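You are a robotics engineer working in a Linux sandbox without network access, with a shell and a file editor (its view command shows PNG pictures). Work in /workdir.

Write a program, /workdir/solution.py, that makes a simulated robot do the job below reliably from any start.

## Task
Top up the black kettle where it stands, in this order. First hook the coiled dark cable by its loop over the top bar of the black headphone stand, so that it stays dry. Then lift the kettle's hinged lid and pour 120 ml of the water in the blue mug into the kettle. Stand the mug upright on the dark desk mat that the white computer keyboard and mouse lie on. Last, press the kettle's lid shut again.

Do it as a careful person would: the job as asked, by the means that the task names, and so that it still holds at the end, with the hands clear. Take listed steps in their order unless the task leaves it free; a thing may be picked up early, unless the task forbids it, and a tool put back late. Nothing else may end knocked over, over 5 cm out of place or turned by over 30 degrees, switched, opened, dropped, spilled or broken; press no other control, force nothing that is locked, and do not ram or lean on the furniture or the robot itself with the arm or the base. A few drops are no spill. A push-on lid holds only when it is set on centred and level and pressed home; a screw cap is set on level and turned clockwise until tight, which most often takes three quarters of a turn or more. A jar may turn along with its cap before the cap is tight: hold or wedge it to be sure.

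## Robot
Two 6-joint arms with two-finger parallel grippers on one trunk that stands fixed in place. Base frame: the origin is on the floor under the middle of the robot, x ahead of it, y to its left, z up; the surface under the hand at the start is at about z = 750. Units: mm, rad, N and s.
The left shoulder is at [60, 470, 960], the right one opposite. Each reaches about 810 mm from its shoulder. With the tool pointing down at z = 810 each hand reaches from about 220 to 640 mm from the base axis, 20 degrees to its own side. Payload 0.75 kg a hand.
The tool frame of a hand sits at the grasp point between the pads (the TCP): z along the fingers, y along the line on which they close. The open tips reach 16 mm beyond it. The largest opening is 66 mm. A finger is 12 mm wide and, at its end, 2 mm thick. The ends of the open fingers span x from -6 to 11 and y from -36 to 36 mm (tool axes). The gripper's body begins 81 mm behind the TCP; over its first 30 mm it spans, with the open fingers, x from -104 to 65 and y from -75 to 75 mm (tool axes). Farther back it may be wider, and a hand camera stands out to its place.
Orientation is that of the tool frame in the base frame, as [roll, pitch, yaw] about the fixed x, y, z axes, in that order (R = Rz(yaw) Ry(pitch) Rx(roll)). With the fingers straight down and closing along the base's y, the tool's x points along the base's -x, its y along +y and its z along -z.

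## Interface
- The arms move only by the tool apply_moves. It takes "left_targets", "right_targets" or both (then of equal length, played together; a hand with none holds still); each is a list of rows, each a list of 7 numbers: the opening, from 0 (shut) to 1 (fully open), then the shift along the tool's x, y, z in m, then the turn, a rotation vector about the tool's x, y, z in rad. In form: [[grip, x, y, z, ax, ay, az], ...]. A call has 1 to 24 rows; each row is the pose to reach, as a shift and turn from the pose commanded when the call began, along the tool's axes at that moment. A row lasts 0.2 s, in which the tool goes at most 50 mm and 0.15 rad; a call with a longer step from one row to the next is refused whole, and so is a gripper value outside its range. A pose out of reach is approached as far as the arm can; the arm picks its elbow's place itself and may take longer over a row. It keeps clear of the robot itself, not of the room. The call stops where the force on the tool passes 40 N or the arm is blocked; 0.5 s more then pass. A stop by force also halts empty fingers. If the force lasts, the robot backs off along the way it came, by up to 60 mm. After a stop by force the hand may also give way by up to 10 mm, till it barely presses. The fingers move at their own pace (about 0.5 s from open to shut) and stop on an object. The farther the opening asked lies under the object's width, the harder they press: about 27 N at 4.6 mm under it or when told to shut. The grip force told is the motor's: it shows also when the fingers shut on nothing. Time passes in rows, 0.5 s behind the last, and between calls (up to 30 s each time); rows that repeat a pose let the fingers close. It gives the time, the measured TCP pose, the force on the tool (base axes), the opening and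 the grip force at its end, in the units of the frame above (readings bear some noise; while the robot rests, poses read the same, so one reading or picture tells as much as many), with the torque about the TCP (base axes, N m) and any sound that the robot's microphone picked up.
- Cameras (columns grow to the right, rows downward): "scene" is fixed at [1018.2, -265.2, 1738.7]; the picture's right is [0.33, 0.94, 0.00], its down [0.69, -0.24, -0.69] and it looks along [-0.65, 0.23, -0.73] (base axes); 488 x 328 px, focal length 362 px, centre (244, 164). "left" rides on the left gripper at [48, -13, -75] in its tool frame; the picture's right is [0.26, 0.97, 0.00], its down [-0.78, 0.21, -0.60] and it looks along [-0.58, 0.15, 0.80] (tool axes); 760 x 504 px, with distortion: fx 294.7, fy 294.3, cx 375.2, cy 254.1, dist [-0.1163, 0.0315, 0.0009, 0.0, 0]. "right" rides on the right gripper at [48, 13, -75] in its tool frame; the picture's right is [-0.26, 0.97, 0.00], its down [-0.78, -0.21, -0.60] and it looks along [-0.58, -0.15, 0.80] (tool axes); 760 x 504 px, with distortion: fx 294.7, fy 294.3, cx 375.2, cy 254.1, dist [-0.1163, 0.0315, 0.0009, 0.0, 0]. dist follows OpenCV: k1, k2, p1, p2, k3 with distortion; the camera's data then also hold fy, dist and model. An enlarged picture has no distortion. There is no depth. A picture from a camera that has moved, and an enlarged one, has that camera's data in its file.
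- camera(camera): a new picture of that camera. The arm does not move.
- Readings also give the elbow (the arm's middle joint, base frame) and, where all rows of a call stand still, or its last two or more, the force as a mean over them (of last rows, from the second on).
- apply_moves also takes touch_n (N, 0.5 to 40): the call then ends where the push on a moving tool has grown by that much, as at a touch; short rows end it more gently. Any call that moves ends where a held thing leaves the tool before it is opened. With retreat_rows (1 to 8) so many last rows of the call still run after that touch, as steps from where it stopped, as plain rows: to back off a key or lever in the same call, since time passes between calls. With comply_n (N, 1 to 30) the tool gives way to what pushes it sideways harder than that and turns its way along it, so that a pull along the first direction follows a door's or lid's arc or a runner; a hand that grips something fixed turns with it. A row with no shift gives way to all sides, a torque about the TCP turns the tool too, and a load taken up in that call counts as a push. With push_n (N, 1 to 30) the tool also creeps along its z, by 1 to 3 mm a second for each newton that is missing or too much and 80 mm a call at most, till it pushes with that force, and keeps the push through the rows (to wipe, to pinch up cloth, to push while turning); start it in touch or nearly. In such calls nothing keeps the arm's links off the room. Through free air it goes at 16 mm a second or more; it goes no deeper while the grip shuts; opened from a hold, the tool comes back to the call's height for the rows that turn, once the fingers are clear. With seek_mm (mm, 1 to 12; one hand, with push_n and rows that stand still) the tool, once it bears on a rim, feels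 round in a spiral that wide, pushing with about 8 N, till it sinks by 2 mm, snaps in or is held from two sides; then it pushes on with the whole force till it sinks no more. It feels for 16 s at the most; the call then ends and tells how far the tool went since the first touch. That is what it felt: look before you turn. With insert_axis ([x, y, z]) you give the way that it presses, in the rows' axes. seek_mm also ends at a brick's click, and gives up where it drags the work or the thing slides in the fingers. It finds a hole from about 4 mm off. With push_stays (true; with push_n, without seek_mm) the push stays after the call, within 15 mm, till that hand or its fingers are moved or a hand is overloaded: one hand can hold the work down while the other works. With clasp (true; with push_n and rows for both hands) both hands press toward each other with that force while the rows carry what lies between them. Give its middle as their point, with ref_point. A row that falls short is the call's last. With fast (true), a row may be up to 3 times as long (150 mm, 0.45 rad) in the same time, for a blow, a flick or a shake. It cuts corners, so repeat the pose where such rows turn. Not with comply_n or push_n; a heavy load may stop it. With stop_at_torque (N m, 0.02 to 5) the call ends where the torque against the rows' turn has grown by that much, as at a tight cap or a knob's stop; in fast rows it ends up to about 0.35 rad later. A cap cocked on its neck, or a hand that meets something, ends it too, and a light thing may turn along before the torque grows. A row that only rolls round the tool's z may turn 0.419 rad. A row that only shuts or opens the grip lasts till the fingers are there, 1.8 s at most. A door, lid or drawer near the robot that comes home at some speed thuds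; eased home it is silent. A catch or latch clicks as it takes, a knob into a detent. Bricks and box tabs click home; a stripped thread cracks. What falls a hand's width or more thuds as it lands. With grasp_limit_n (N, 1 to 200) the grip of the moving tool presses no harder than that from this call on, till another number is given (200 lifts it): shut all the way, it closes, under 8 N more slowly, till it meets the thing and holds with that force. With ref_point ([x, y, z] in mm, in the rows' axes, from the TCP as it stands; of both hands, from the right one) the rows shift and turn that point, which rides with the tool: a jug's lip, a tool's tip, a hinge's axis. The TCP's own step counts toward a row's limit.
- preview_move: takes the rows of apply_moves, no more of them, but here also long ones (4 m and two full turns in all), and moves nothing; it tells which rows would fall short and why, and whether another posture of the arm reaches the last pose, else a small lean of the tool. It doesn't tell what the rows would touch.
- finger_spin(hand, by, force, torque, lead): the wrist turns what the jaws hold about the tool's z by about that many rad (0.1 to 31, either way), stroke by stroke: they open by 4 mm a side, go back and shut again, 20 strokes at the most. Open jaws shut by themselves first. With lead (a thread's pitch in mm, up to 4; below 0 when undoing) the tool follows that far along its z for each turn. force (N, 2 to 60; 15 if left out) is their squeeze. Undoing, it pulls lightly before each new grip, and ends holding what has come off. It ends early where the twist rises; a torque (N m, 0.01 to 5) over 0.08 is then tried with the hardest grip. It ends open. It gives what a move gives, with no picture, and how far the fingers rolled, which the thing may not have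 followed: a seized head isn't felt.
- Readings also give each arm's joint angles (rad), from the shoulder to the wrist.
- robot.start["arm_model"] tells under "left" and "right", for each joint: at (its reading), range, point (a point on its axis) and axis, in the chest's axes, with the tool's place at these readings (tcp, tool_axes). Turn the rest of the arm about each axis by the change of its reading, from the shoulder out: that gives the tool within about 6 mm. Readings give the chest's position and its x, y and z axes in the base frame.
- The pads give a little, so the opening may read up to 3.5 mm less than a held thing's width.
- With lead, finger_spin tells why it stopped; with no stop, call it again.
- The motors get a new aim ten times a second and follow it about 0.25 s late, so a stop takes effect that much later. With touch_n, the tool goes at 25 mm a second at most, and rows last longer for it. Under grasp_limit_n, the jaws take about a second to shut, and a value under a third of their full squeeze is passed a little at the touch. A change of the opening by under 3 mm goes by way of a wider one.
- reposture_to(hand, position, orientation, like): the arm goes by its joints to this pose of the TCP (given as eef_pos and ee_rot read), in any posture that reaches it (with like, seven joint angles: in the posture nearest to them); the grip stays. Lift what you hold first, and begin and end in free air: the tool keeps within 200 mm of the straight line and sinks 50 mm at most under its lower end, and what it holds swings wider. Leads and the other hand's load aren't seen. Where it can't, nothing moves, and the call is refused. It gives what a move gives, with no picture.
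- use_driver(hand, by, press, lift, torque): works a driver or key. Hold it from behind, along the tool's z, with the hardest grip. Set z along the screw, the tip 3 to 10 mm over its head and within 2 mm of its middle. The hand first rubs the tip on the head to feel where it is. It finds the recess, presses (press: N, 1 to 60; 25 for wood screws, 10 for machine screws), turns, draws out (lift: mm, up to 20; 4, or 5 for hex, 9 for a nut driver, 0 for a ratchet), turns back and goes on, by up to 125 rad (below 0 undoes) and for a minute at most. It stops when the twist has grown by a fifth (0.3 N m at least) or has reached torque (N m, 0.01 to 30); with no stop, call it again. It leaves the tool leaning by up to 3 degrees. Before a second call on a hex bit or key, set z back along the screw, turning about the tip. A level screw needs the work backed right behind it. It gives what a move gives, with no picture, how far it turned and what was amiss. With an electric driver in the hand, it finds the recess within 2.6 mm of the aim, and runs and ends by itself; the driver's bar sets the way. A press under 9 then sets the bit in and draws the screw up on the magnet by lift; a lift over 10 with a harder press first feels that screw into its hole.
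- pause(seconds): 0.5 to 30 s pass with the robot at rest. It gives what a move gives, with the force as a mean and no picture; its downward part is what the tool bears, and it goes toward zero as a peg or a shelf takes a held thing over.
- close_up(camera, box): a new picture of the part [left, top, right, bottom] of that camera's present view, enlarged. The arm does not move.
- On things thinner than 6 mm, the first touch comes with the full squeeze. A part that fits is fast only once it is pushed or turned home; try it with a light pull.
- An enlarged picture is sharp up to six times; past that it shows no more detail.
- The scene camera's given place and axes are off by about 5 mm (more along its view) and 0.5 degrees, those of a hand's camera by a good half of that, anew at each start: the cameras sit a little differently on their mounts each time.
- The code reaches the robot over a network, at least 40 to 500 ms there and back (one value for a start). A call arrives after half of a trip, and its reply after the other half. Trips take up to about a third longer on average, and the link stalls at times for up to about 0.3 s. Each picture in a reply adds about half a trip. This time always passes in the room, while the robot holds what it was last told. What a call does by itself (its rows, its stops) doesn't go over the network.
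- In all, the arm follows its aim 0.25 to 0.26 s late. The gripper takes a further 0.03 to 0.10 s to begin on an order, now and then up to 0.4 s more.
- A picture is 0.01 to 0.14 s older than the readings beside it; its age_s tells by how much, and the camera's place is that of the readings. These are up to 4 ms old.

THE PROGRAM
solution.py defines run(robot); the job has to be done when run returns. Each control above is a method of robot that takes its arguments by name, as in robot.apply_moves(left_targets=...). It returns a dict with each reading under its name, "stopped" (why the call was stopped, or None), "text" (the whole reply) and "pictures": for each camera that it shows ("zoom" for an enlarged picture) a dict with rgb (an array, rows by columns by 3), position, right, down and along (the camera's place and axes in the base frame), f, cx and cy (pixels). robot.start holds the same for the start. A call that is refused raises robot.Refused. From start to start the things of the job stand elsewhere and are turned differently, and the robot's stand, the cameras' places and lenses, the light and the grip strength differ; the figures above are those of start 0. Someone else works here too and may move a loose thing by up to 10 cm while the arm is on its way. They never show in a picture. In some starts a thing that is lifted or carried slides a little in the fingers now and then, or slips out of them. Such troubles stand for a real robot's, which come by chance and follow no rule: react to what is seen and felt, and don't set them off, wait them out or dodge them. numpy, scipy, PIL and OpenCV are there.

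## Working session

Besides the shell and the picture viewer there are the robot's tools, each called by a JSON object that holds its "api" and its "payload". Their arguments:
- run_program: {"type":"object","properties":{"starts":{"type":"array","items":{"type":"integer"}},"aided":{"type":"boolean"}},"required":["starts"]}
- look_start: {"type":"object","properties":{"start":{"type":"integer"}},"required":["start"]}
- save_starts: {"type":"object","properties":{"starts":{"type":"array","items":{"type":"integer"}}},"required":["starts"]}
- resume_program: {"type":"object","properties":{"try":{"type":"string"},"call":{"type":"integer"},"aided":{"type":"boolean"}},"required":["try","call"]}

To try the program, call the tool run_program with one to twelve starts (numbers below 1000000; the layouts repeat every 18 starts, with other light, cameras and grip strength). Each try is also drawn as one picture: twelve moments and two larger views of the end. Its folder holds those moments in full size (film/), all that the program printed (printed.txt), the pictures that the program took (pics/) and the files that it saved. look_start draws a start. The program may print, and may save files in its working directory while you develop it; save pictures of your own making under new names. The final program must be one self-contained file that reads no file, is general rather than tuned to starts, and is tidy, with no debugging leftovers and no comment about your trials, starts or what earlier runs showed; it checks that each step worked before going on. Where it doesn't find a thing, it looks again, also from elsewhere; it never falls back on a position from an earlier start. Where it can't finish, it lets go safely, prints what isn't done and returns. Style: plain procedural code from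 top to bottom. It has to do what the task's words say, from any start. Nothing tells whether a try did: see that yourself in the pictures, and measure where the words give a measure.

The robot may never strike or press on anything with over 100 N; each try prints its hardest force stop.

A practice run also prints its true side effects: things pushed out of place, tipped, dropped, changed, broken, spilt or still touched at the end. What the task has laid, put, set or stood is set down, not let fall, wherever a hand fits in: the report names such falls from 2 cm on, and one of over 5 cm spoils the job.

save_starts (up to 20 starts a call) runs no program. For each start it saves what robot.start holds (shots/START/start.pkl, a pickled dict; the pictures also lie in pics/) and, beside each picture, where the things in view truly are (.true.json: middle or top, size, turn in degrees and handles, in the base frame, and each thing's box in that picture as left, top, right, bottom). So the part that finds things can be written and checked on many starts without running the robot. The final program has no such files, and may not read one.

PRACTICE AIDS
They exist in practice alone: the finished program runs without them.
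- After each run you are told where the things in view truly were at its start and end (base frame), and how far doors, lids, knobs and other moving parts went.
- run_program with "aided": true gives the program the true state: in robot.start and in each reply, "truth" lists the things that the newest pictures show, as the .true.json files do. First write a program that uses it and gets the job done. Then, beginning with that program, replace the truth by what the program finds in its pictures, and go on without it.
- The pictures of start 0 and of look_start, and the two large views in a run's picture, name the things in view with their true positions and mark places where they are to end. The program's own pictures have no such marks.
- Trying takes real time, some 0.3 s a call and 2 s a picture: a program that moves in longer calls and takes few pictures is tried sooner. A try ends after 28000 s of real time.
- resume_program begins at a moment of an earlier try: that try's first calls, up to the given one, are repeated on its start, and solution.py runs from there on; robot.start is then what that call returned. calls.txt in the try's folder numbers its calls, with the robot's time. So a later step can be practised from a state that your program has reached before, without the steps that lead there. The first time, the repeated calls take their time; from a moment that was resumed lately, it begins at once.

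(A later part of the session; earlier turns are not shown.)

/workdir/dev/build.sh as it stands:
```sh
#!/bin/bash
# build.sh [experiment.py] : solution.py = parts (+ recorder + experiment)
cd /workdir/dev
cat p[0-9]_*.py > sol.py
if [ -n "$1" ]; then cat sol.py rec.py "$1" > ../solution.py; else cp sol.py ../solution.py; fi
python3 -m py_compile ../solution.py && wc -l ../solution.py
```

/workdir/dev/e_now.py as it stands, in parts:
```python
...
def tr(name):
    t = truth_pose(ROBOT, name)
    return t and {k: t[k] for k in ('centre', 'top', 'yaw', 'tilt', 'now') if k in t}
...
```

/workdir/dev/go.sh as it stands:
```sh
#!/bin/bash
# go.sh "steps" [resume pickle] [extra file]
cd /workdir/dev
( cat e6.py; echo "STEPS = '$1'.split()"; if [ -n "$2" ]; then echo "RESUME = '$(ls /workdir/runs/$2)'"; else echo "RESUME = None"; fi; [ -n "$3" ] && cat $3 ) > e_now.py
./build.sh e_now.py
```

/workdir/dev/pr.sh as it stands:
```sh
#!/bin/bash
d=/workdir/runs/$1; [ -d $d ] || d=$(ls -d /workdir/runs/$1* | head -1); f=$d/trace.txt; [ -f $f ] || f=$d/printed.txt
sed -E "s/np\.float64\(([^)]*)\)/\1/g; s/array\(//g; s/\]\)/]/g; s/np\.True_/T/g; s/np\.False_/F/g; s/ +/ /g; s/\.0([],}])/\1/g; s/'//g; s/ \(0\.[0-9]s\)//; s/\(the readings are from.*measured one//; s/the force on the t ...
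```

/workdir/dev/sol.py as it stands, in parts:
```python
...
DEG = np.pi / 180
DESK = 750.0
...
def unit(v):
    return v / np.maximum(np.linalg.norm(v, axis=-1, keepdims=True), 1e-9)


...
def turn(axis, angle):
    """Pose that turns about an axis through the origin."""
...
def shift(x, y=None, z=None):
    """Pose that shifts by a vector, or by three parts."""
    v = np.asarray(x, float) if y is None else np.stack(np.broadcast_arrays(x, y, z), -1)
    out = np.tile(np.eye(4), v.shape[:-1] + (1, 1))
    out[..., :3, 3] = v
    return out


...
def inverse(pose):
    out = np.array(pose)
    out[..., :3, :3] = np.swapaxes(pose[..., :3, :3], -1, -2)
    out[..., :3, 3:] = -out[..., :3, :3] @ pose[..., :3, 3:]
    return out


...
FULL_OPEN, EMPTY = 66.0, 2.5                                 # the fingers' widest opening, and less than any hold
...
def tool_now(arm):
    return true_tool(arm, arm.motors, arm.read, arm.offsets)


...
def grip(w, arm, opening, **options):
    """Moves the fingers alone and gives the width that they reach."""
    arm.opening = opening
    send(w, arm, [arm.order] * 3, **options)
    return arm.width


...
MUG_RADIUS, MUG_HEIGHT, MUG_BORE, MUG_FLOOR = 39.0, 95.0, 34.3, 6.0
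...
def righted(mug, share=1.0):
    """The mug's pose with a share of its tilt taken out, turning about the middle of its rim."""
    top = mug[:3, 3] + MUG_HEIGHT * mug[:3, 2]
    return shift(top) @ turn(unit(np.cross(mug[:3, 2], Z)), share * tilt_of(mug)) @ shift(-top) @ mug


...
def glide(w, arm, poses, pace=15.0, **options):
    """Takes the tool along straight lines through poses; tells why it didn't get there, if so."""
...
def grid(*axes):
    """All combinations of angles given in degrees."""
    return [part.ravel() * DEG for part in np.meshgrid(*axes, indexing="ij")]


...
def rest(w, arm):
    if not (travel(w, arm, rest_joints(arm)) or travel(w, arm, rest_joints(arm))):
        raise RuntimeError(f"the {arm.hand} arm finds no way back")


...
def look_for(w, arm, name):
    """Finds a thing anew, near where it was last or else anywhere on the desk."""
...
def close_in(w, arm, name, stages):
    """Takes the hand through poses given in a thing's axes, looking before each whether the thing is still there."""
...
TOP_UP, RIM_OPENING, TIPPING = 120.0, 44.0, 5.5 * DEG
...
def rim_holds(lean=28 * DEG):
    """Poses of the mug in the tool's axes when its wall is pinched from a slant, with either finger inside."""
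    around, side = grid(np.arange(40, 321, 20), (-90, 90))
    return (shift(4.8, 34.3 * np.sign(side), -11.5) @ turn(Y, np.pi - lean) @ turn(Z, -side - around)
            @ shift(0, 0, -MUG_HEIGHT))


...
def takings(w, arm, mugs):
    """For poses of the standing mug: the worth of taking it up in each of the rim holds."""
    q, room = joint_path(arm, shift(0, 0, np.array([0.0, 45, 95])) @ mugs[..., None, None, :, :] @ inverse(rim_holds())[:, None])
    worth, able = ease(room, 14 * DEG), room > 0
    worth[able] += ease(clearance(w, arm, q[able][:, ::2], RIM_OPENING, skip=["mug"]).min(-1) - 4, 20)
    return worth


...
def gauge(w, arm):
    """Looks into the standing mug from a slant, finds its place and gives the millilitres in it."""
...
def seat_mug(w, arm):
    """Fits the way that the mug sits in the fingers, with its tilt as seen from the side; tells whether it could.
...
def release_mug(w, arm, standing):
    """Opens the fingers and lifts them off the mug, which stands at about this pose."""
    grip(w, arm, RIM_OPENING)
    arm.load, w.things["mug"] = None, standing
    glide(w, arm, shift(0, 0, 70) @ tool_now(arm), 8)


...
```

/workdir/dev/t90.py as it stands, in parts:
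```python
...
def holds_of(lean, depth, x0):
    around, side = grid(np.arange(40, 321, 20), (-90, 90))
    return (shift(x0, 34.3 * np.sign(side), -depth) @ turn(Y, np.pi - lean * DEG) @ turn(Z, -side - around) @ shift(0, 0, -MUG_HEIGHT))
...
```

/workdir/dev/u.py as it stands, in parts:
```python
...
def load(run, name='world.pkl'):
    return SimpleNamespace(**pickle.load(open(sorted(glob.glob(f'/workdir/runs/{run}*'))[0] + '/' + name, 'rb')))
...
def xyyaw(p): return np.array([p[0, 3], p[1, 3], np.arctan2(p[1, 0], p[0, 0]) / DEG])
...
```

```bash
cd /workdir/dev; for s in 2 8; do ./pr.sh 031_start$s | grep -E "DISPLACE|seat_mug|pourings 400|over_kettle|gauge|sweep|glide [48] |search|CHECK" | sed -n '/gauge/,$p' | cut -c1-150; echo; done
```

```text
 [113] gauge left -> 181.1 (1.4s)
DISPLACE mug [354.6 157.3 86.6] -> [405.9 132.8 93.7]
 [123] search mug -> ([357.8 157.1  166.3] 0.72 {[364 172 797] 88 t0})
 [133] glide 4 left -> ([-1.64 0.56 -7.34] F [1 -0.4 -16] w 5.6)
 [135] seat_mug left -> (True 5.1 [7. 35. -6.] [0.53 -0.07 -0.84] w 5.6 bend 105 F 16 {[370 169 808] 86 t5})
 [136] glide 8 left -> ([-0.33 0.38 -1.59] F [1.6 -1.3 -15.1] w 5.6)
 [138] seat_mug left -> (True 0.5 [7. 35. -6.] [0.54 -0.07 -0.84] w 5.6 bend 102 F 15 {[373 175 848] 85 t0})
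CHECKPOINT take_mug call 138
 [138] pourings 400 left -> (-0.07 [224.  76.7 30. ])
 [141] seat_mug left -> (True 25.2 [7. 35. -5.] [0.54 -0.08 -0.84] w 5.6 bend 84 F 17 {[389 121 944] 50 t26})
 [142] pourings 400 left -> (-0.08 [224.  77.5 30. ])
 [145] seat_mug left -> (True 41 [8. 35. -6.] [0.52 -0.09 -0.85] w 5.5 bend 74 F 14 {[405 73 1016] 28 t40})
 [146] over_kettle left -> True (2.1s)
 [146] sweep_to_keep 181.1 121.1 0.7330382858376184 -> 63.8
 [149] pourings 400 left -> (-0.09 [224.  79.2 30. ])
 [156] seat_mug left -> (True 42.5 [8. 34. -7.] [0.53 -0.09 -0.84] w 5.4 bend 73 F 17 {[407 75 1009] 27 t41})
 [157] over_kettle left -> True (1.4s)
 [157] sweep_to_keep 121.4 61.1 0.7330382858376184 -> 76.1
CHECKPOINT pour call 160
 [169] seat_mug left -> (True 1 [7. 35. -5.] [0.53 -0.09 -0.85] w 5.2 bend 62 F 21 {[649 277 859] 27 t1})
 [171] glide 8 left -> ([0.92 -1.17 2.89] F [-2.6 2.5 -1.4] w 5.2)
 [173] seat_mug left -> (True 0.7 [7. 35. -5.] [0.52 -0.09 -0.85] w 5.2 bend 71 F 4 {[644 284 818] 49 t1})
 [176] glide 8 left -> ([1.95 -0.22 5.92] F [1.5 0.1 -9.1] w 44.2)
CHECKPOINT set_mug call 176
 [179] gauge left -> 69.3
 [192] glide 4 left -> ([-3.41 1.04 -14.0] F [7.6 -2.2 -13.1] w 5.7)
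 [194] seat_mug left -> (True 1.7 [6. 35. -11.] [0.43 0.01 -0.9 ] w 5.7 bend 68 F 15 {[643 286 803] 53 t2})
 [195] glide 8 left -> ([-1.26 -0.66 -4.22] F [9.1 -3.6 -11.9] w 5.7)
 [197] seat_mug left -> (True 0.2 [5. 35. -10.] [0.43 0.01 -0.9 ] w 5.7 bend 65 F 15 {[643 284 839] 53 t0})
CHECKPOINT take_mug call 197
 [197] pourings 400 left -> (-0.07 [216.  128.8 30. ])
 [201] seat_mug left -> (True 25.4 [6. 35. -10.] [0.44 -0.01 -0.9 ] w 5.6 bend 74 F 18 {[491 139 953] 18 t26})
 [202] pourings 400 left -> (-0.08 [216.  129.5 30. ])
 [205] seat_mug left -> (True 40.8 [7. 35. -11.] [0.43 -0.03 -0.9 ] w 5.1 bend 72 F 12 {[416 60 1014] -3 t41})
 [206] over_kettle left -> True (2.1s)
 [206] sweep_to_keep 69.3 61.1 0.7330382858376184 -> 77.3
CHECKPOINT pour call 209
 [219] seat_mug left -> (True 0.3 [6. 35. -11.] [0.41 -0.03 -0.91] w 5 bend 62 F 20 {[647 337 848] 18 t1})
 [220] glide 8 left -> ([3.15 0.39 10.3] F [-21.2 0.7 -2.9] w 5.0)
 [222] seat_mug left -> (True 1.1 [6. 35. -11.] [0.41 -0.03 -0.91] w 5 bend 58 F 21 {[653 333 825] 7 t1})
 [225] glide 8 left -> ([1.31 0.39 0.79] F [1.4 -1.4 -8] w 44.2)
CHECKPOINT set_mug call 225
 [228] gauge left -> 62.8
CHECKPOINT top_up call 228
CHECKPOINT mug_to_mat call 228
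DISPLACE kettle [355.3 -28.0 -62.9] -> [345.4 -93.4 -54.6]
 [240] search kettle -> ([361.1 -32.9 -64.3] 0.56 {[379 -64 848] -63 t0}) (2.0s)
 [253] glide 8 right -> ([0.79 0.36 3.78] F [-10.2 -14.1 -0.3] w 20.9)
CHECKPOINT shut_lid call 266

 [91] gauge left -> 181.1
 [102] glide 4 left -> ([-2.46 0.03 -9.38] F [0.3 0.1 -14.5] w 5.4)
 [104] seat_mug left -> (True 7.5 [7. 38. -10.] [0.36 0.03 -0.93] w 5.4 bend 73 F 15 {[429 154 802] -126 t8})
 [105] glide 8 left -> ([0.56 -0.81 5.6 ] F [11.8 -15.7 -2.1] w 0.0)
 [106] seat_mug left -> (False 0.7 [7. 38. -10.] [0.36 0.03 -0.93] w 0 bend 75 F 20 {[416 164 797] -119 t0})
 [108] glide 8 left -> ([0.59 0.33 2.04] F [-0.3 2 -8.1] w 44.0)
 [110] search mug -> ([422.9 173.9  -118.3] 0.69 {[416 164 797] -119 t0})
 [117] glide 4 left -> ([-2.05 1.17 -8.49] F [-1.5 0.6 -13.7] w 6.1)
 [119] seat_mug left -> (True 4.3 [8. 37. -10.] [0.42 0.01 -0.91] w 6.1 bend 74 F 14 {[418 171 805] -111 t4})
 [120] glide 8 left -> ([-2.09 0.71 -2.63] F [10.5 -14 -9.8] w 6.1)
 [122] seat_mug left -> (True 0.9 [8. 37. -10.] [0.42 0.01 -0.91] w 6.1 bend 75 F 20 {[416 168 842] -111 t1})
CHECKPOINT take_mug call 122
DISPLACE kettle [466.2 -44.9 -88.5] -> [387.1 -14.8 -92.7]
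 [122] pourings 400 left -> (-0.27 [200.  74.9 55. ])
 [126] seat_mug left -> (True 25.3 [8. 36. -11.] [0.42 -0.01 -0.91] w 6 bend 70 F 21 {[411 142 950] 174 t25})
 [132] search kettle -> ([466.9 -44.2 -89.8] 0.67 {[470 -71 848] -90 t0})
 [136] pourings 400 left -> (-0.52 [200.  81.2 55. ])
 [140] seat_mug left -> (True 42.2 [8. 37. -10.] [0.41 -0.02 -0.91] w 6 bend 60 F 19 {[509 54 994] 133 t42})
 [141] over_kettle left -> True (3.3s)
 [141] sweep_to_keep 181.1 121.1 0.7330382858376184 -> 63.8
CHECKPOINT pour call 141
 [145] seat_mug left -> (True 0.4 [8. 37. -9.] [0.42 -0.02 -0.91] w 6 bend 82 F 19 {[309 19 860] 141 t1})
 [146] glide 8 left -> ([0.36 0.28 -0.09] F [0.4 -0.6 0.1] w 6.0)
 [148] seat_mug left -> (True 0.3 [8. 37. -9.] [0.42 -0.01 -0.91] w 6 bend 84 F 1 {[306 15 815] 155 t1})
 [151] glide 8 left -> ([-0.88 -3.89 5.33] F [-1.5 1.2 -8.7] w 43.9)
CHECKPOINT set_mug call 151
 [154] gauge left -> 180.1
 [164] glide 4 left -> ([-2.33 3.1  -11.3] F [-1.1 1.4 -14.5] w 7.0)
 [166] seat_mug left -> (True 2.5 [7. 37. -11.] [0.45 0.01 -0.89] w 7 bend 75 F 15 {[309 14 803] 159 t3})
 [167] glide 8 left -> ([0.76 0.77 -2.53] F [1.3 -2.4 -13.9] w 6.9)
 [169] seat_mug left -> (True 1.4 [7. 37. -11.] [0.46 0.02 -0.89] w 6.9 bend 75 F 14 {[308 13 839] 159 t0})
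CHECKPOINT take_mug call 169
 [169] pourings 400 left -> (-0.3 [200.  91.9 30. ])
 [172] seat_mug left -> (True 25.1 [7. 36. -11.] [0.45 0.01 -0.89] w 6.9 bend 63 F 13 {[408 95 986] 142 t26})
 [173] pourings 400 left -> (-0.41 [200.  88.7 30. ])
 [177] seat_mug left -> (True 42.4 [7. 37. -11.] [0.44 0.01 -0.9 ] w 6.9 bend 59 F 22 {[511 54 1005] 107 t43})
 [178] over_kettle left -> True (3.0s)
 [178] sweep_to_keep 180.1 120.6 0.7330382858376184 -> 63.9
 [181] pourings 400 left -> (-0.42 [200.  86.3 30. ])
 [184] seat_mug left -> (True 41.7 [7. 37. -11.] [0.44 0.  -0.9 ] w 6.7 bend 58 F 25 {[512 53 997] 108 t42})
 [185] over_kettle left -> True
 [185] sweep_to_keep 121.2 61.1 0.7330382858376184 -> 76.1
CHECKPOINT pour call 188
 [192] seat_mug left -> (True 1 [7. 37. -11.] [0.43 0.02 -0.9 ] w 6.7 bend 58 F 13 {[613 257 863] 154 t1})
 [193] glide 8 left -> ([-0.2  1.79 -0.35] F [1.3 -0.8 2.2] w 6.7)
 [195] seat_mug left -> (True 0.4 [7. 37. -11.] [0.43 0.02 -0.9 ] w 6.7 bend 62 F 3 {[610 257 813] 156 t0})
 [198] glide 8 left -> ([-0.  -4.05 2.96] F [-1.5 1.2 -9] w 43.6)
CHECKPOINT set_mug call 198
 [201] gauge left -> 60.9
CHECKPOINT top_up call 201
CHECKPOINT mug_to_mat call 201
DISPLACE kettle [465.9 -47.6 -87.6] -> [371.0 -44.3 -85.7]
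 [212] search kettle -> ([468.3 -45.1 -89.6] 0.67 {[470 -71 848] -90 t0})
 [225] glide 8 right -> ([0.91 1.59 3.03] F [-8.7 -9.7 0.2] w 23.1)
CHECKPOINT shut_lid call 230
```

```bash
cd /workdir/dev; cat > probe8.py <<'EOF'

def probe(w):
    arm = w.arms['left']; rest(w, w.arms['right']); gauge(w, arm)
    home = w.things['mug']
    def look():
        w.robot.close_up(camera='left', box=[200, 150, 560, 390]); t = tr('mug')
        return f"F{ROBOT.last['left_finger_force']:.0f} w{arm.width} z{t['centre'][2] - 797:.0f} t{t['tilt']}"
    def seat():
        return f"top{(arm.load.pose @ shift(0, 0, 95))[2, 3]:.0f} lean{np.degrees(np.arcsin(arm.load.pose[0, 2])):.0f}"
    for n in range(12):
        worth = takings(w, arm, w.things['mug']) + 0.3 * np.random.default_rng(n).random(30)
        arm.opening = RIM_OPENING
        if not close_in(w, arm, "mug", shift(0, 0, np.array([95.0, 42, 0])) @ inverse(rim_holds()[worth.argmax()])):
            print('PICK no approach'); look_for(w, arm, 'mug'); continue
        standing, hold = w.things["mug"], inverse(tool_now(arm)) @ w.things["mug"]
        line = [f'PICK {n} w{grip(w, arm, 0, grasp_limit_n=13)}']
        arm.load = SimpleNamespace(name="mug", pose=hold)
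        glide(w, arm, shift(0, 0, 18) @ tool_now(arm), 4)
        grip(w, arm, 0, grasp_limit_n=200)
        seat_mug(w, arm); line.append(look() + ' ' + seat())
        glide(w, arm, shift(0, 0, 40) @ righted(w.things["mug"]) @ inverse(arm.load.pose), 8)
        line.append(look())
        if arm.width > EMPTY and n >= 5:
            seat_mug(w, arm); mug = w.things['mug']; tool = inverse(arm.load.pose)
            lip = -unit((mug @ tool)[:3, 3] * [1, 1, 0] - mug[:3, 3] * [1, 1, 0]); top = mug[:3, 3] + 95 * Z
            way = np.array([shift(top + up * Z) @ turn(np.cross(Z, lip), a * DEG) @ shift(-top) @ mug @ tool for up, a in ((40, 0), (90, 14), (120, 28), (130, 40))])
            start = tool_now(arm)
            line.append(str(glide(w, arm, way, 18))[:12] + ' ' + look())
            if arm.width > EMPTY:
                glide(w, arm, np.concatenate([way[::-1], [start]]), 18); seat_mug(w, arm); line.append(look() + ' ' + seat())
        print(' | '.join(line))
        if arm.width > EMPTY:
            seat_mug(w, arm); place = shift(*home[:2, 3], DESK) @ turn(Z, xyyaw(w.things['mug'])[2] * DEG)
            glide(w, arm, shift(0, 0, 16) @ place @ inverse(arm.load.pose), 8)
            glide(w, arm, shift(0, 0, -6) @ place @ inverse(arm.load.pose), 2.5, learn=False)
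            release_mug(w, arm, place)
        else:
            release_mug(w, arm, standing); look_for(w, arm, 'mug')
EOF
./go.sh "survey find_things probe" "" probe8.py
```

```text
2117 ../solution.py
```

{"api": "run_program", "payload": {"starts": [6,8,4,9], "aided": true}}

```text
start 6: the program ran to its end; ended at 580 s after 318 calls; force stops 0; side effects: none; picture: runs/034_start6/film.png
truly, at the start (base frame, mm): coiled cable middle [291.0, -177.0, 757.0], turned -141.0 degrees; headphone stand top [423.0, -202.0, 1021.0], turned -90.0 degrees; kettle lid middle [372.0, 9.0, 949.0], turned to -0.0 degrees (shut 0.0, open 82.0); mug middle [343.0, 403.0, 797.0], turned 94.0 degrees; kettle middle [344.0, 4.0, 848.0], turned -169.0 degrees; desk mat middle [666.0, 405.0, 751.0], turned -91.0 degrees; kettle switch middle [302.0, 94.0, 772.0], turned to -0.0 degrees (shut 0.0, open 14.0); headphone stand middle [435.0, -201.0, 891.0], turned -90.0 degrees
truly, at the end (base frame, mm): coiled cable middle [291.0, -177.0, 757.0], turned -141.0 degrees; headphone stand top [423.0, -202.0, 1021.0], turned -90.0 degrees; kettle lid middle [372.0, 9.0, 949.0], turned to -0.0 degrees (shut 0.0, open 82.0); mug middle [353.0, 406.0, 797.0], turned 94.0 degrees; kettle middle [344.0, 4.0, 848.0], turned -169.0 degrees; desk mat middle [666.0, 405.0, 751.0], turned -91.0 degrees; kettle switch middle [302.0, 94.0, 772.0], turned to -0.0 degrees (shut 0.0, open 14.0); right ctrl key middle [709.0, 366.0, 759.0], slid to -0.0 (shut 0.0, open 2.0); menu key middle [709.0, 394.0, 759.0], slid to -0.0 (shut 0.0, open 2.0); arrow left key middle [709.0, 339.0, 759.0], slid to -0.0 (shut 0.0, open 2.0); right alt key middle [709.0, 421.0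, 759.0], slid to -0.0 (shut 0.0, open 2.0); arrow down key middle [709.0, 320.0, 759.0], slid to -0.0 (shut 0.0, open 2.0); arrow right key middle [708.0, 302.0, 759.0], slid to -0.0 (shut 0.0, open 2.0); number pad zero key middle [708.0, 270.0, 759.0], slid to -0.0 (shut 0.0, open 2.0); right shift key middle [728.0, 377.0, 760.0], slid to -0.0 (shut 0.0, open 2.0); slash key middle [728.0, 412.0, 760.0], slid to -0.0 (shut 0.0, open 2.0)
truly, parts that move: kettle lid turns from 0 (shut) to 82 (open) degrees: -0 at the start, -0 to -0 on the way, -0 at the end; kettle switch turns from 0 (shut) to 14 (open) degrees: -0 at the start, -0 to -0 on the way, -0 at the end; arrow down key slides from 0 (shut) to 2 (open) mm: -0 at the start, -0 to -0 on the way, -0 at the end; right ctrl key slides from 0 (shut) to 2 (open) mm: -0 at the start, -0 to -0 on the way, -0 at the end; arrow right key slides from 0 (shut) to 2 (open) mm: -0 at the start, -0 to -0 on the way, -0 at the end; menu key slides from 0 (shut) to 2 (open) mm: -0 at the start, -0 to -0 on the way, -0 at the end; number pad zero key slides from 0 (shut) to 2 (open) mm: -0 at the start, -0 to -0 on the way, -0 at the end; right alt key slides from 0 (shut) to 2 (open) mm: -0 at the start, -0 to -0 on the way, -0 at the end

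start 8: the program ran to its end; ended at 549 s after 333 calls; force stops 0; side effects: none; picture: runs/034_start8/film.png
truly, at the start (base frame, mm): coiled cable middle [295.0, -203.0, 757.0], turned 74.0 degrees; headphone stand top [373.0, -392.0, 1020.0], turned 34.0 degrees; kettle lid middle [471.0, -43.0, 949.0], turned to -0.0 degrees (shut 0.0, open 82.0); mug middle [426.0, 149.0, 797.0], turned -131.0 degrees; kettle middle [470.0, -71.0, 848.0], turned -90.0 degrees; desk mat middle [716.0, 305.0, 751.0], turned -91.0 degrees; headphone stand middle [368.0, -385.0, 890.0], turned 34.0 degrees; kettle switch middle [373.0, -95.0, 772.0], turned to -0.0 degrees (shut 0.0, open 14.0)
truly, at the end (base frame, mm): coiled cable middle [295.0, -203.0, 757.0], turned 74.0 degrees; headphone stand top [373.0, -392.0, 1020.0], turned 34.0 degrees; kettle lid middle [471.0, -43.0, 949.0], turned to -0.0 degrees (shut 0.0, open 82.0); mug middle [438.0, 144.0, 797.0], turned -100.0 degrees; kettle middle [470.0, -71.0, 848.0], turned -90.0 degrees; desk mat middle [716.0, 305.0, 751.0], turned -91.0 degrees; kettle switch middle [373.0, -95.0, 772.0], turned to -0.0 degrees (shut 0.0, open 14.0); number pad zero key middle [758.0, 170.0, 759.0], slid to -0.0 (shut 0.0, open 2.0); arrow right key middle [758.0, 202.0, 759.0], slid to -0.0 (shut 0.0, open 2.0); number pad point key middle [758.0, 142.0, 759.0], slid to -0.0 (shut 0.0, open 2.0); arrow down key middle [759.0, 220.0, 759.0], slid to -0.0 (shut 0.0, open 2.0); number pad comma key middle [758.0, 123.0, 759.0], slid to -0.0 (shut 0.0, open 2.0); arrow left key middle [759.0, 239.0, 759.0], slid to -0.0 (shut 0.0, open 2.0); right ctrl key middle [759.0, 266.0, 759.0], slid to -0.0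 (shut 0.0, open 2.0); menu key middle [759.0, 294.0, 759.0], slid to -0.0 (shut 0.0, open 2.0); number pad one key middle [777.0, 179.0, 760.0], slid to -0.0 (shut 0.0, open 2.0)
truly, parts that move: kettle lid turns from 0 (shut) to 82 (open) degrees: -0 at the start, -0 to -0 on the way, -0 at the end; kettle switch turns from 0 (shut) to 14 (open) degrees: -0 at the start, -0 to -0 on the way, -0 at the end; number pad point key slides from 0 (shut) to 2 (open) mm: -0 at the start, -0 to -0 on the way, -0 at the end; number pad zero key slides from 0 (shut) to 2 (open) mm: -0 at the start, -0 to -0 on the way, -0 at the end; number pad comma key slides from 0 (shut) to 2 (open) mm: -0 at the start, -0 to -0 on the way, -0 at the end; arrow right key slides from 0 (shut) to 2 (open) mm: -0 at the start, -0 to -0 on the way, -0 at the end; arrow down key slides from 0 (shut) to 2 (open) mm: -0 at the start, -0 to -0 on the way, -0 at the end; arrow left key slides from 0 (shut) to 2 (open) mm: -0 at the start, -0 to -0 on the way, -0 at the end

start 4: the program ran to its end; ended at 544 s after 333 calls; force stops 0; side effects: none; picture: runs/034_start4/film.png
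truly, at the start (base frame, mm): coiled cable middle [263.0, -118.0, 757.0], turned -168.0 degrees; headphone stand top [314.0, -391.0, 1020.0], turned -152.0 degrees; kettle lid middle [421.0, -44.0, 949.0], turned to -0.0 degrees (shut 0.0, open 82.0); mug middle [332.0, 288.0, 797.0], turned -88.0 degrees; kettle middle [420.0, -72.0, 848.0], turned -90.0 degrees; desk mat middle [666.0, 305.0, 751.0], turned -91.0 degrees; kettle switch middle [323.0, -96.0, 772.0], turned to -0.0 degrees (shut 0.0, open 14.0); headphone stand middle [318.0, -399.0, 890.0], turned -152.0 degrees
truly, at the end (base frame, mm): coiled cable middle [263.0, -118.0, 757.0], turned -168.0 degrees; headphone stand top [314.0, -391.0, 1020.0], turned -152.0 degrees; kettle lid middle [421.0, -44.0, 949.0], turned to -0.0 degrees (shut 0.0, open 82.0); mug middle [326.0, 286.0, 797.0], turned -105.0 degrees; kettle middle [420.0, -72.0, 848.0], turned -90.0 degrees; desk mat middle [666.0, 305.0, 751.0], turned -91.0 degrees; headphone stand middle [318.0, -399.0, 890.0], turned -152.0 degrees; right alt key middle [710.0, 321.0, 759.0], slid to -0.0 (shut 0.0, open 2.0); menu key middle [709.0, 293.0, 759.0], slid to -0.0 (shut 0.0, open 2.0); right ctrl key middle [709.0, 266.0, 759.0], slid to -0.0 (shut 0.0, open 2.0); space key middle [710.0, 393.0, 759.0], slid to -0.0 (shut 0.0, open 2.0); kettle switch middle [323.0, -96.0, 772.0], turned to -0.0 degrees (shut 0.0, open 14.0); right shift key middle [728.0, 277.0, 760.0], slid to -0.0 (shut 0.0, open 2.0); alt key middle [711.0, 465.0, 759.0], slid to -0.0 (shut 0.0, open 2.0)
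truly, parts that move: kettle lid turns from 0 (shut) to 82 (open) degrees: -0 at the start, -0 to -0 on the way, -0 at the end; kettle switch turns from 0 (shut) to 14 (open) degrees: -0 at the start, -0 to -0 on the way, -0 at the end; right alt key slides from 0 (shut) to 2 (open) mm: -0 at the start, -0 to -0 on the way, -0 at the end; menu key slides from 0 (shut) to 2 (open) mm: -0 at the start, -0 to -0 on the way, -0 at the end; space key slides from 0 (shut) to 2 (open) mm: -0 at the start, -0 to -0 on the way, -0 at the end; right ctrl key slides from 0 (shut) to 2 (open) mm: -0 at the start, -0 to -0 on the way, -0 at the end; arrow left key slides from 0 (shut) to 2 (open) mm: -0 at the start, -0 to -0 on the way, -0 at the end; arrow down key slides from 0 (shut) to 2 (open) mm: -0 at the start, -0 to -0 on the way, -0 at the end

start 9: the program ran to its end; ended at 570 s after 332 calls; force stops 0; side effects: spilled 11 ml or g; something was spilt; picture: runs/034_start9/film.png
truly, at the start (base frame, mm): coiled cable middle [246.0, -202.0, 757.0], turned 165.0 degrees; headphone stand top [393.0, -263.0, 1020.0], turned -89.0 degrees; kettle lid middle [371.0, 38.0, 949.0], turned to -0.0 degrees (shut 0.0, open 82.0); mug middle [353.0, 355.0, 797.0], turned 29.0 degrees; kettle middle [376.0, 10.0, 848.0], turned -79.0 degrees; desk mat middle [666.0, 355.0, 751.0], turned -91.0 degrees; kettle switch middle [286.0, -32.0, 772.0], turned to -0.0 degrees (shut 0.0, open 14.0); headphone stand middle [402.0, -263.0, 890.0], turned -89.0 degrees
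truly, at the end (base frame, mm): coiled cable middle [246.0, -202.0, 757.0], turned 165.0 degrees; headphone stand top [393.0, -263.0, 1020.0], turned -89.0 degrees; kettle lid middle [371.0, 38.0, 949.0], turned to -0.0 degrees (shut 0.0, open 82.0); mug middle [358.0, 349.0, 797.0], turned 10.0 degrees; kettle middle [376.0, 10.0, 848.0], turned -79.0 degrees; desk mat middle [666.0, 355.0, 751.0], turned -91.0 degrees; right alt key middle [709.0, 371.0, 759.0], slid to -0.0 (shut 0.0, open 2.0); menu key middle [709.0, 344.0, 759.0], slid to -0.0 (shut 0.0, open 2.0); right ctrl key middle [709.0, 316.0, 759.0], slid to -0.0 (shut 0.0, open 2.0); kettle switch middle [286.0, -32.0, 772.0], turned to -0.0 degrees (shut 0.0, open 14.0); space key middle [710.0, 444.0, 759.0], slid to -0.0 (shut 0.0, open 2.0); arrow left key middle [709.0, 289.0, 759.0], slid to -0.0 (shut 0.0, open 2.0); headphone stand middle [402.0, -263.0, 890.0], turned -89.0 degrees; arrow down key middle [709.0, 270.0, 759.0], slid to -0.0 (shut 0.0, open 2.0); arrow right key middle [708.0, 252.0, 759.0], slid to -0.0 (shut 0.0, open 2.0); slash key middle [728.0, 362.0, 760.0], slid to -0.0 (shut 0.0, open 2.0)
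truly, parts that move: kettle lid turns from 0 (shut) to 82 (open) degrees: -0 at the start, -0 to -0 on the way, -0 at the end; kettle switch turns from 0 (shut) to 14 (open) degrees: -0 at the start, -0 to -0 on the way, -0 at the end; menu key slides from 0 (shut) to 2 (open) mm: -0 at the start, -0 to -0 on the way, -0 at the end; right ctrl key slides from 0 (shut) to 2 (open) mm: -0 at the start, -0 to -0 on the way, -0 at the end; right alt key slides from 0 (shut) to 2 (open) mm: -0 at the start, -0 to -0 on the way, -0 at the end; arrow left key slides from 0 (shut) to 2 (open) mm: -0 at the start, -0 to -0 on the way, -0 at the end; arrow down key slides from 0 (shut) to 2 (open) mm: -0 at the start, -0 to -0 on the way, -0 at the end; space key slides from 0 (shut) to 2 (open) mm: -0 at the start, -0 to -0 on the way, -0 at the end
```

```bash
cd /workdir/dev; for s in 6 8 4 9; do echo "start $s"; grep -E "PICK|STOP|SOUND|Error" /workdir/runs/034_start$s/trace.txt | cut -c1-200; done
```

```text
start 6
PICK 0 w7.7 | F14 w7.7 z13 t7 top-6 lean23 | F14 w7.7 z51 t5
PICK 1 w7.6 | F13 w6.8 z9 t9 top-0 lean18 | F13 w6.5 z51 t7
PICK no approach
  STOP call 109 stopped in row 9 (left hand): the held thing left the tool; the commanded pose is now the measured one
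PICK 3 w7.5 | F12 w7.0 z8 t9 top-1 lean19 | F16 w0.1 z0 t0
PICK 4 w7.6 | F14 w6.3 z8 t9 top-2 lean24 | F14 w6.3 z47 t8
PICK 5 w6.9 | F17 w6.8 z15 t3 top-12 lean27 | F17 w6.8 z53 t0 | None F17 w6.9 z187 t38 | F17 w6.9 z50 t2 top-11 lean26
PICK 6 w7.5 | F16 w6.6 z13 t5 top-10 lean25 | F16 w6.6 z53 t0 | None F12 w5.5 z193 t39 | F13 w5.6 z42 t15 top-5 lean10
PICK no approach
PICK 8 w8.4 | F13 w8.1 z14 t11 top2 lean18 | F12 w8.0 z51 t10 | None F20 w5.4 z204 t40 | F20 w5.4 z51 t8 top-5 lean10
PICK 9 w7.2 | F14 w6.9 z15 t4 top-10 lean26 | F14 w6.9 z53 t1 | None F13 w6.5 z192 t38 | F13 w6.6 z53 t1 top-10 lean25
PICK 10 w6.4 | F18 w5.9 z13 t5 top-4 lean22 | F18 w5.9 z53 t5 | None F17 w5.6 z188 t38 | F16 w5.0 z50 t5 top-2 lean16
PICK 11 w8.2 | F13 w8.2 z12 t8 top-7 lean26 | F13 w8.2 z49 t7 | None F11 w7.1 z188 t41 | F10 w6.8 z43 t11 top5 lean21
start 8
PICK 0 w7.8 | F25 w7.9 z11 t3 top-13 lean26 | F24 w7.9 z45 t1
PICK 1 w7.6 | F15 w6.1 z4 t5 top-1 lean25 | F33 w5.7 z40 t0
PICK 2 w7.4 | F18 w6.2 z6 t6 top-10 lean24 | F17 w6.2 z41 t1
PICK 3 w7.4 | F16 w7.3 z2 t11 top-1 lean16 | F13 w6.7 z39 t6
PICK 4 w7.3 | F18 w6.4 z5 t8 top-8 lean20 | F33 w5.5 z42 t6
PICK 5 w7.3 | F15 w7.3 z9 t3 top-10 lean26 | F15 w7.3 z45 t0 | None F15 w7.0 z180 t38 | F15 w7.1 z49 t4 top-9 lean24
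PICK 6 w8.0 | F18 w7.4 z5 t8 top-6 lean21 | F19 w7.4 z43 t1 | out of reach F19 w7.4 z43 t1 | F19 w7.4 z44 t1 top-6 lean20
PICK 7 w6.8 | F14 w6.8 z6 t7 top-7 lean23 | F14 w6.8 z43 t1 | None F33 w5.2 z174 t37 | F33 w5.2 z44 t13 top-5 lean11
PICK 8 w8.1 | F12 w7.5 z8 t5 top-11 lean25 | F12 w7.5 z43 t1 | out of reach F12 w7.5 z43 t1 | F12 w7.5 z43 t1 top-11 lean24
PICK 9 w7.9 | F15 w6.5 z10 t7 top-11 lean23 | F15 w6.5 z44 t1 | out of reach F15 w6.5 z44 t1 | F15 w6.5 z44 t1 top-11 lean23
PICK 10 w7.5 | F18 w6.3 z6 t6 top-11 lean23 | F33 w3.8 z26 t1 | out of reach F33 w3.8 z27 t1 | F33 w3.8 z27 t1 top6 lean24
PICK 11 w7.8 | F15 w6.7 z8 t5 top-11 lean24 | F16 w6.7 z44 t0 | out of reach F16 w6.7 z44 t0 | F16 w6.7 z44 t0 top-11 lean24
start 4
PICK 0 w7.7 | F33 w6.5 z9 t10 top-9 lean19 | F33 w6.4 z48 t1
PICK 1 w6.8 | F16 w6.3 z10 t7 top-8 lean25 | F17 w6.3 z50 t1
PICK 2 w7.8 | F18 w7.5 z9 t10 top-2 lean27 | F18 w7.5 z47 t9
PICK 3 w7.5 | F21 w7.4 z14 t3 top-10 lean27 | F21 w7.4 z53 t0
PICK 4 w6.4 | F20 w6.3 z14 t2 top-9 lean27 | F20 w6.3 z53 t0
PICK 5 w6.6 | F21 w6.5 z14 t3 top-9 lean28 | F20 w6.5 z53 t0 | out of reach F20 w6.5 z53 t0 | F20 w6.5 z53 t0 top-9 lean28
PICK 6 w7.5 | F18 w6.2 z9 t6 top-6 lean27 | F19 w6.2 z49 t6 | None F33 w5.3 z192 t37 | F33 w5.3 z54 t4 top-12 lean24
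PICK 7 w7.5 | F13 w7.9 z8 t10 top0 lean26 | F14 w7.9 z46 t9 | out of reach F14 w7.9 z46 t9 | F14 w7.9 z46 t9 top1 lean27
PICK 8 w7.4 | F15 w7.4 z14 t2 top-9 lean28 | F15 w7.4 z52 t1 | None F15 w7.4 z199 t39 | F15 w7.4 z55 t3 top-9 lean26
PICK 9 w6.9 | F16 w6.7 z14 t5 top-10 lean26 | F16 w6.7 z51 t1 | None F15 w6.4 z193 t37 | F15 w6.4 z51 t1 top-10 lean25
PICK 10 w7.7 | F25 w7.6 z11 t7 top-8 lean25 | F24 w7.6 z49 t2 | None F22 w6.4 z190 t35 | F21 w5.8 z48 t4 top-6 lean21
PICK 11 w7.1 | F15 w7.3 z14 t3 top-10 lean27 | F15 w7.3 z53 t1 | None F14 w7.2 z191 t39 | F14 w7.3 z51 t2 top-10 lean26
start 9
PICK 0 w8.3 | F16 w7.7 z13 t7 top-10 lean21 | F13 w6.5 z49 t6
PICK 1 w8.3 | F30 w5.2 z11 t10 top-8 lean19 | F30 w5.2 z50 t0
  STOP call 97 stopped in row 9 (left hand): the held thing left the tool; the commanded pose is now the measured one
PICK 2 w8.3 | F12 w6.9 z9 t8 top-5 lean19 | F22 w0.0 z0 t0
PICK 3 w8.2 | F15 w7.5 z11 t11 top0 lean18 | F30 w5.5 z50 t3
PICK 4 w7.7 | F15 w6.1 z10 t9 top-3 lean25 | F15 w6.1 z49 t7
PICK 5 w8.3 | F13 w6.1 z3 t8 top5 lean26 | F13 w6.1 z40 t7 | None F30 w5.4 z187 t39 | F30 w5.4 z39 t6 top3 lean24
PICK 6 w8.3 | F11 w7.1 z11 t10 top0 lean26 | F10 w6.9 z50 t8 | None F30 w4.4 z197 t33 | F30 w4.4 z55 t9 top-10 lean18
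PICK 7 w7.6 | F16 w7.6 z6 t13 top1 lean15 | F12 w6.3 z46 t6 | None F30 w5.4 z177 t39 | F30 w5.4 z49 t5 top-6 lean11
PICK 8 w8.0 | F13 w6.7 z9 t8 top-6 lean25 | F12 w6.4 z45 t10 | None F30 w5.3 z192 t40 | F30 w5.3 z48 t9 top-7 lean19
PICK 9 w7.8 | F30 w5.6 z16 t7 top-9 lean21 | F30 w5.6 z52 t0 | out of reach F30 w5.6 z53 t0 | F30 w5.6 z53 t0 top-9 lean21
PICK 10 w7.9 | F30 w5.5 z9 t9 top-7 lean20 | F30 w5.4 z50 t1 | None F30 w4.6 z189 t31 | F30 w4.6 z57 t7 top-10 lean19
PICK 11 w8.5 | F14 w7.1 z6 t12 top-2 lean22 | F11 w6.4 z47 t8 | None F30 w4.6 z184 t34 | F30 w4.7 z49 t11 top-8 lean12
```

```bash
cd /workdir/dev; python3 - <<'EOF'
s = open('probe8.py').read()
s = s.replace("def probe(w):", '''def holds_of(lean, depth, x0=1.5):
    around, side = grid(np.arange(40, 321, 20), (-90, 90))
    return (shift(x0, 34.3 * np.sign(side), -depth) @ turn(Y, np.pi - lean * DEG) @ turn(Z, -side - around) @ shift(0, 0, -MUG_HEIGHT))
def probe(w):''')
s = s.replace("for n in range(12):\n", "for n in range(16):\n        lean, force = (14, -14)[n % 2], (200, 200, 200, 200, 13, 13)[n % 6]; globals()['rim_holds'] = lambda: holds_of(lean, 20)\n")
s = s.replace("f'PICK {n} w{grip(w, arm, 0, grasp_limit_n=13)}'", "f'PICK {n} {lean} w{grip(w, arm, 0, grasp_limit_n=force)}'")
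s = s.replace("        grip(w, arm, 0, grasp_limit_n=200)\n", "")
s = s.replace("seat_mug(w, arm); line.append(look() + ' ' + seat())\n        glide(w, arm, shift(0, 0, 40)", "line.append(str(seat_mug(w, arm))[0] + look() + ' ' + seat())\n        glide(w, arm, shift(0, 0, 40)")
s = s.replace("and n >= 5", "and n >= 0").replace("((40, 0), (90, 14), (120, 28), (130, 40))", "((30, 0), (60, 12), (80, 24), (80, 36))")
open('probe9.py', 'w').write(s)
EOF
./go.sh "survey find_things probe" "" probe9.py
```

```text
2120 ../solution.py
```

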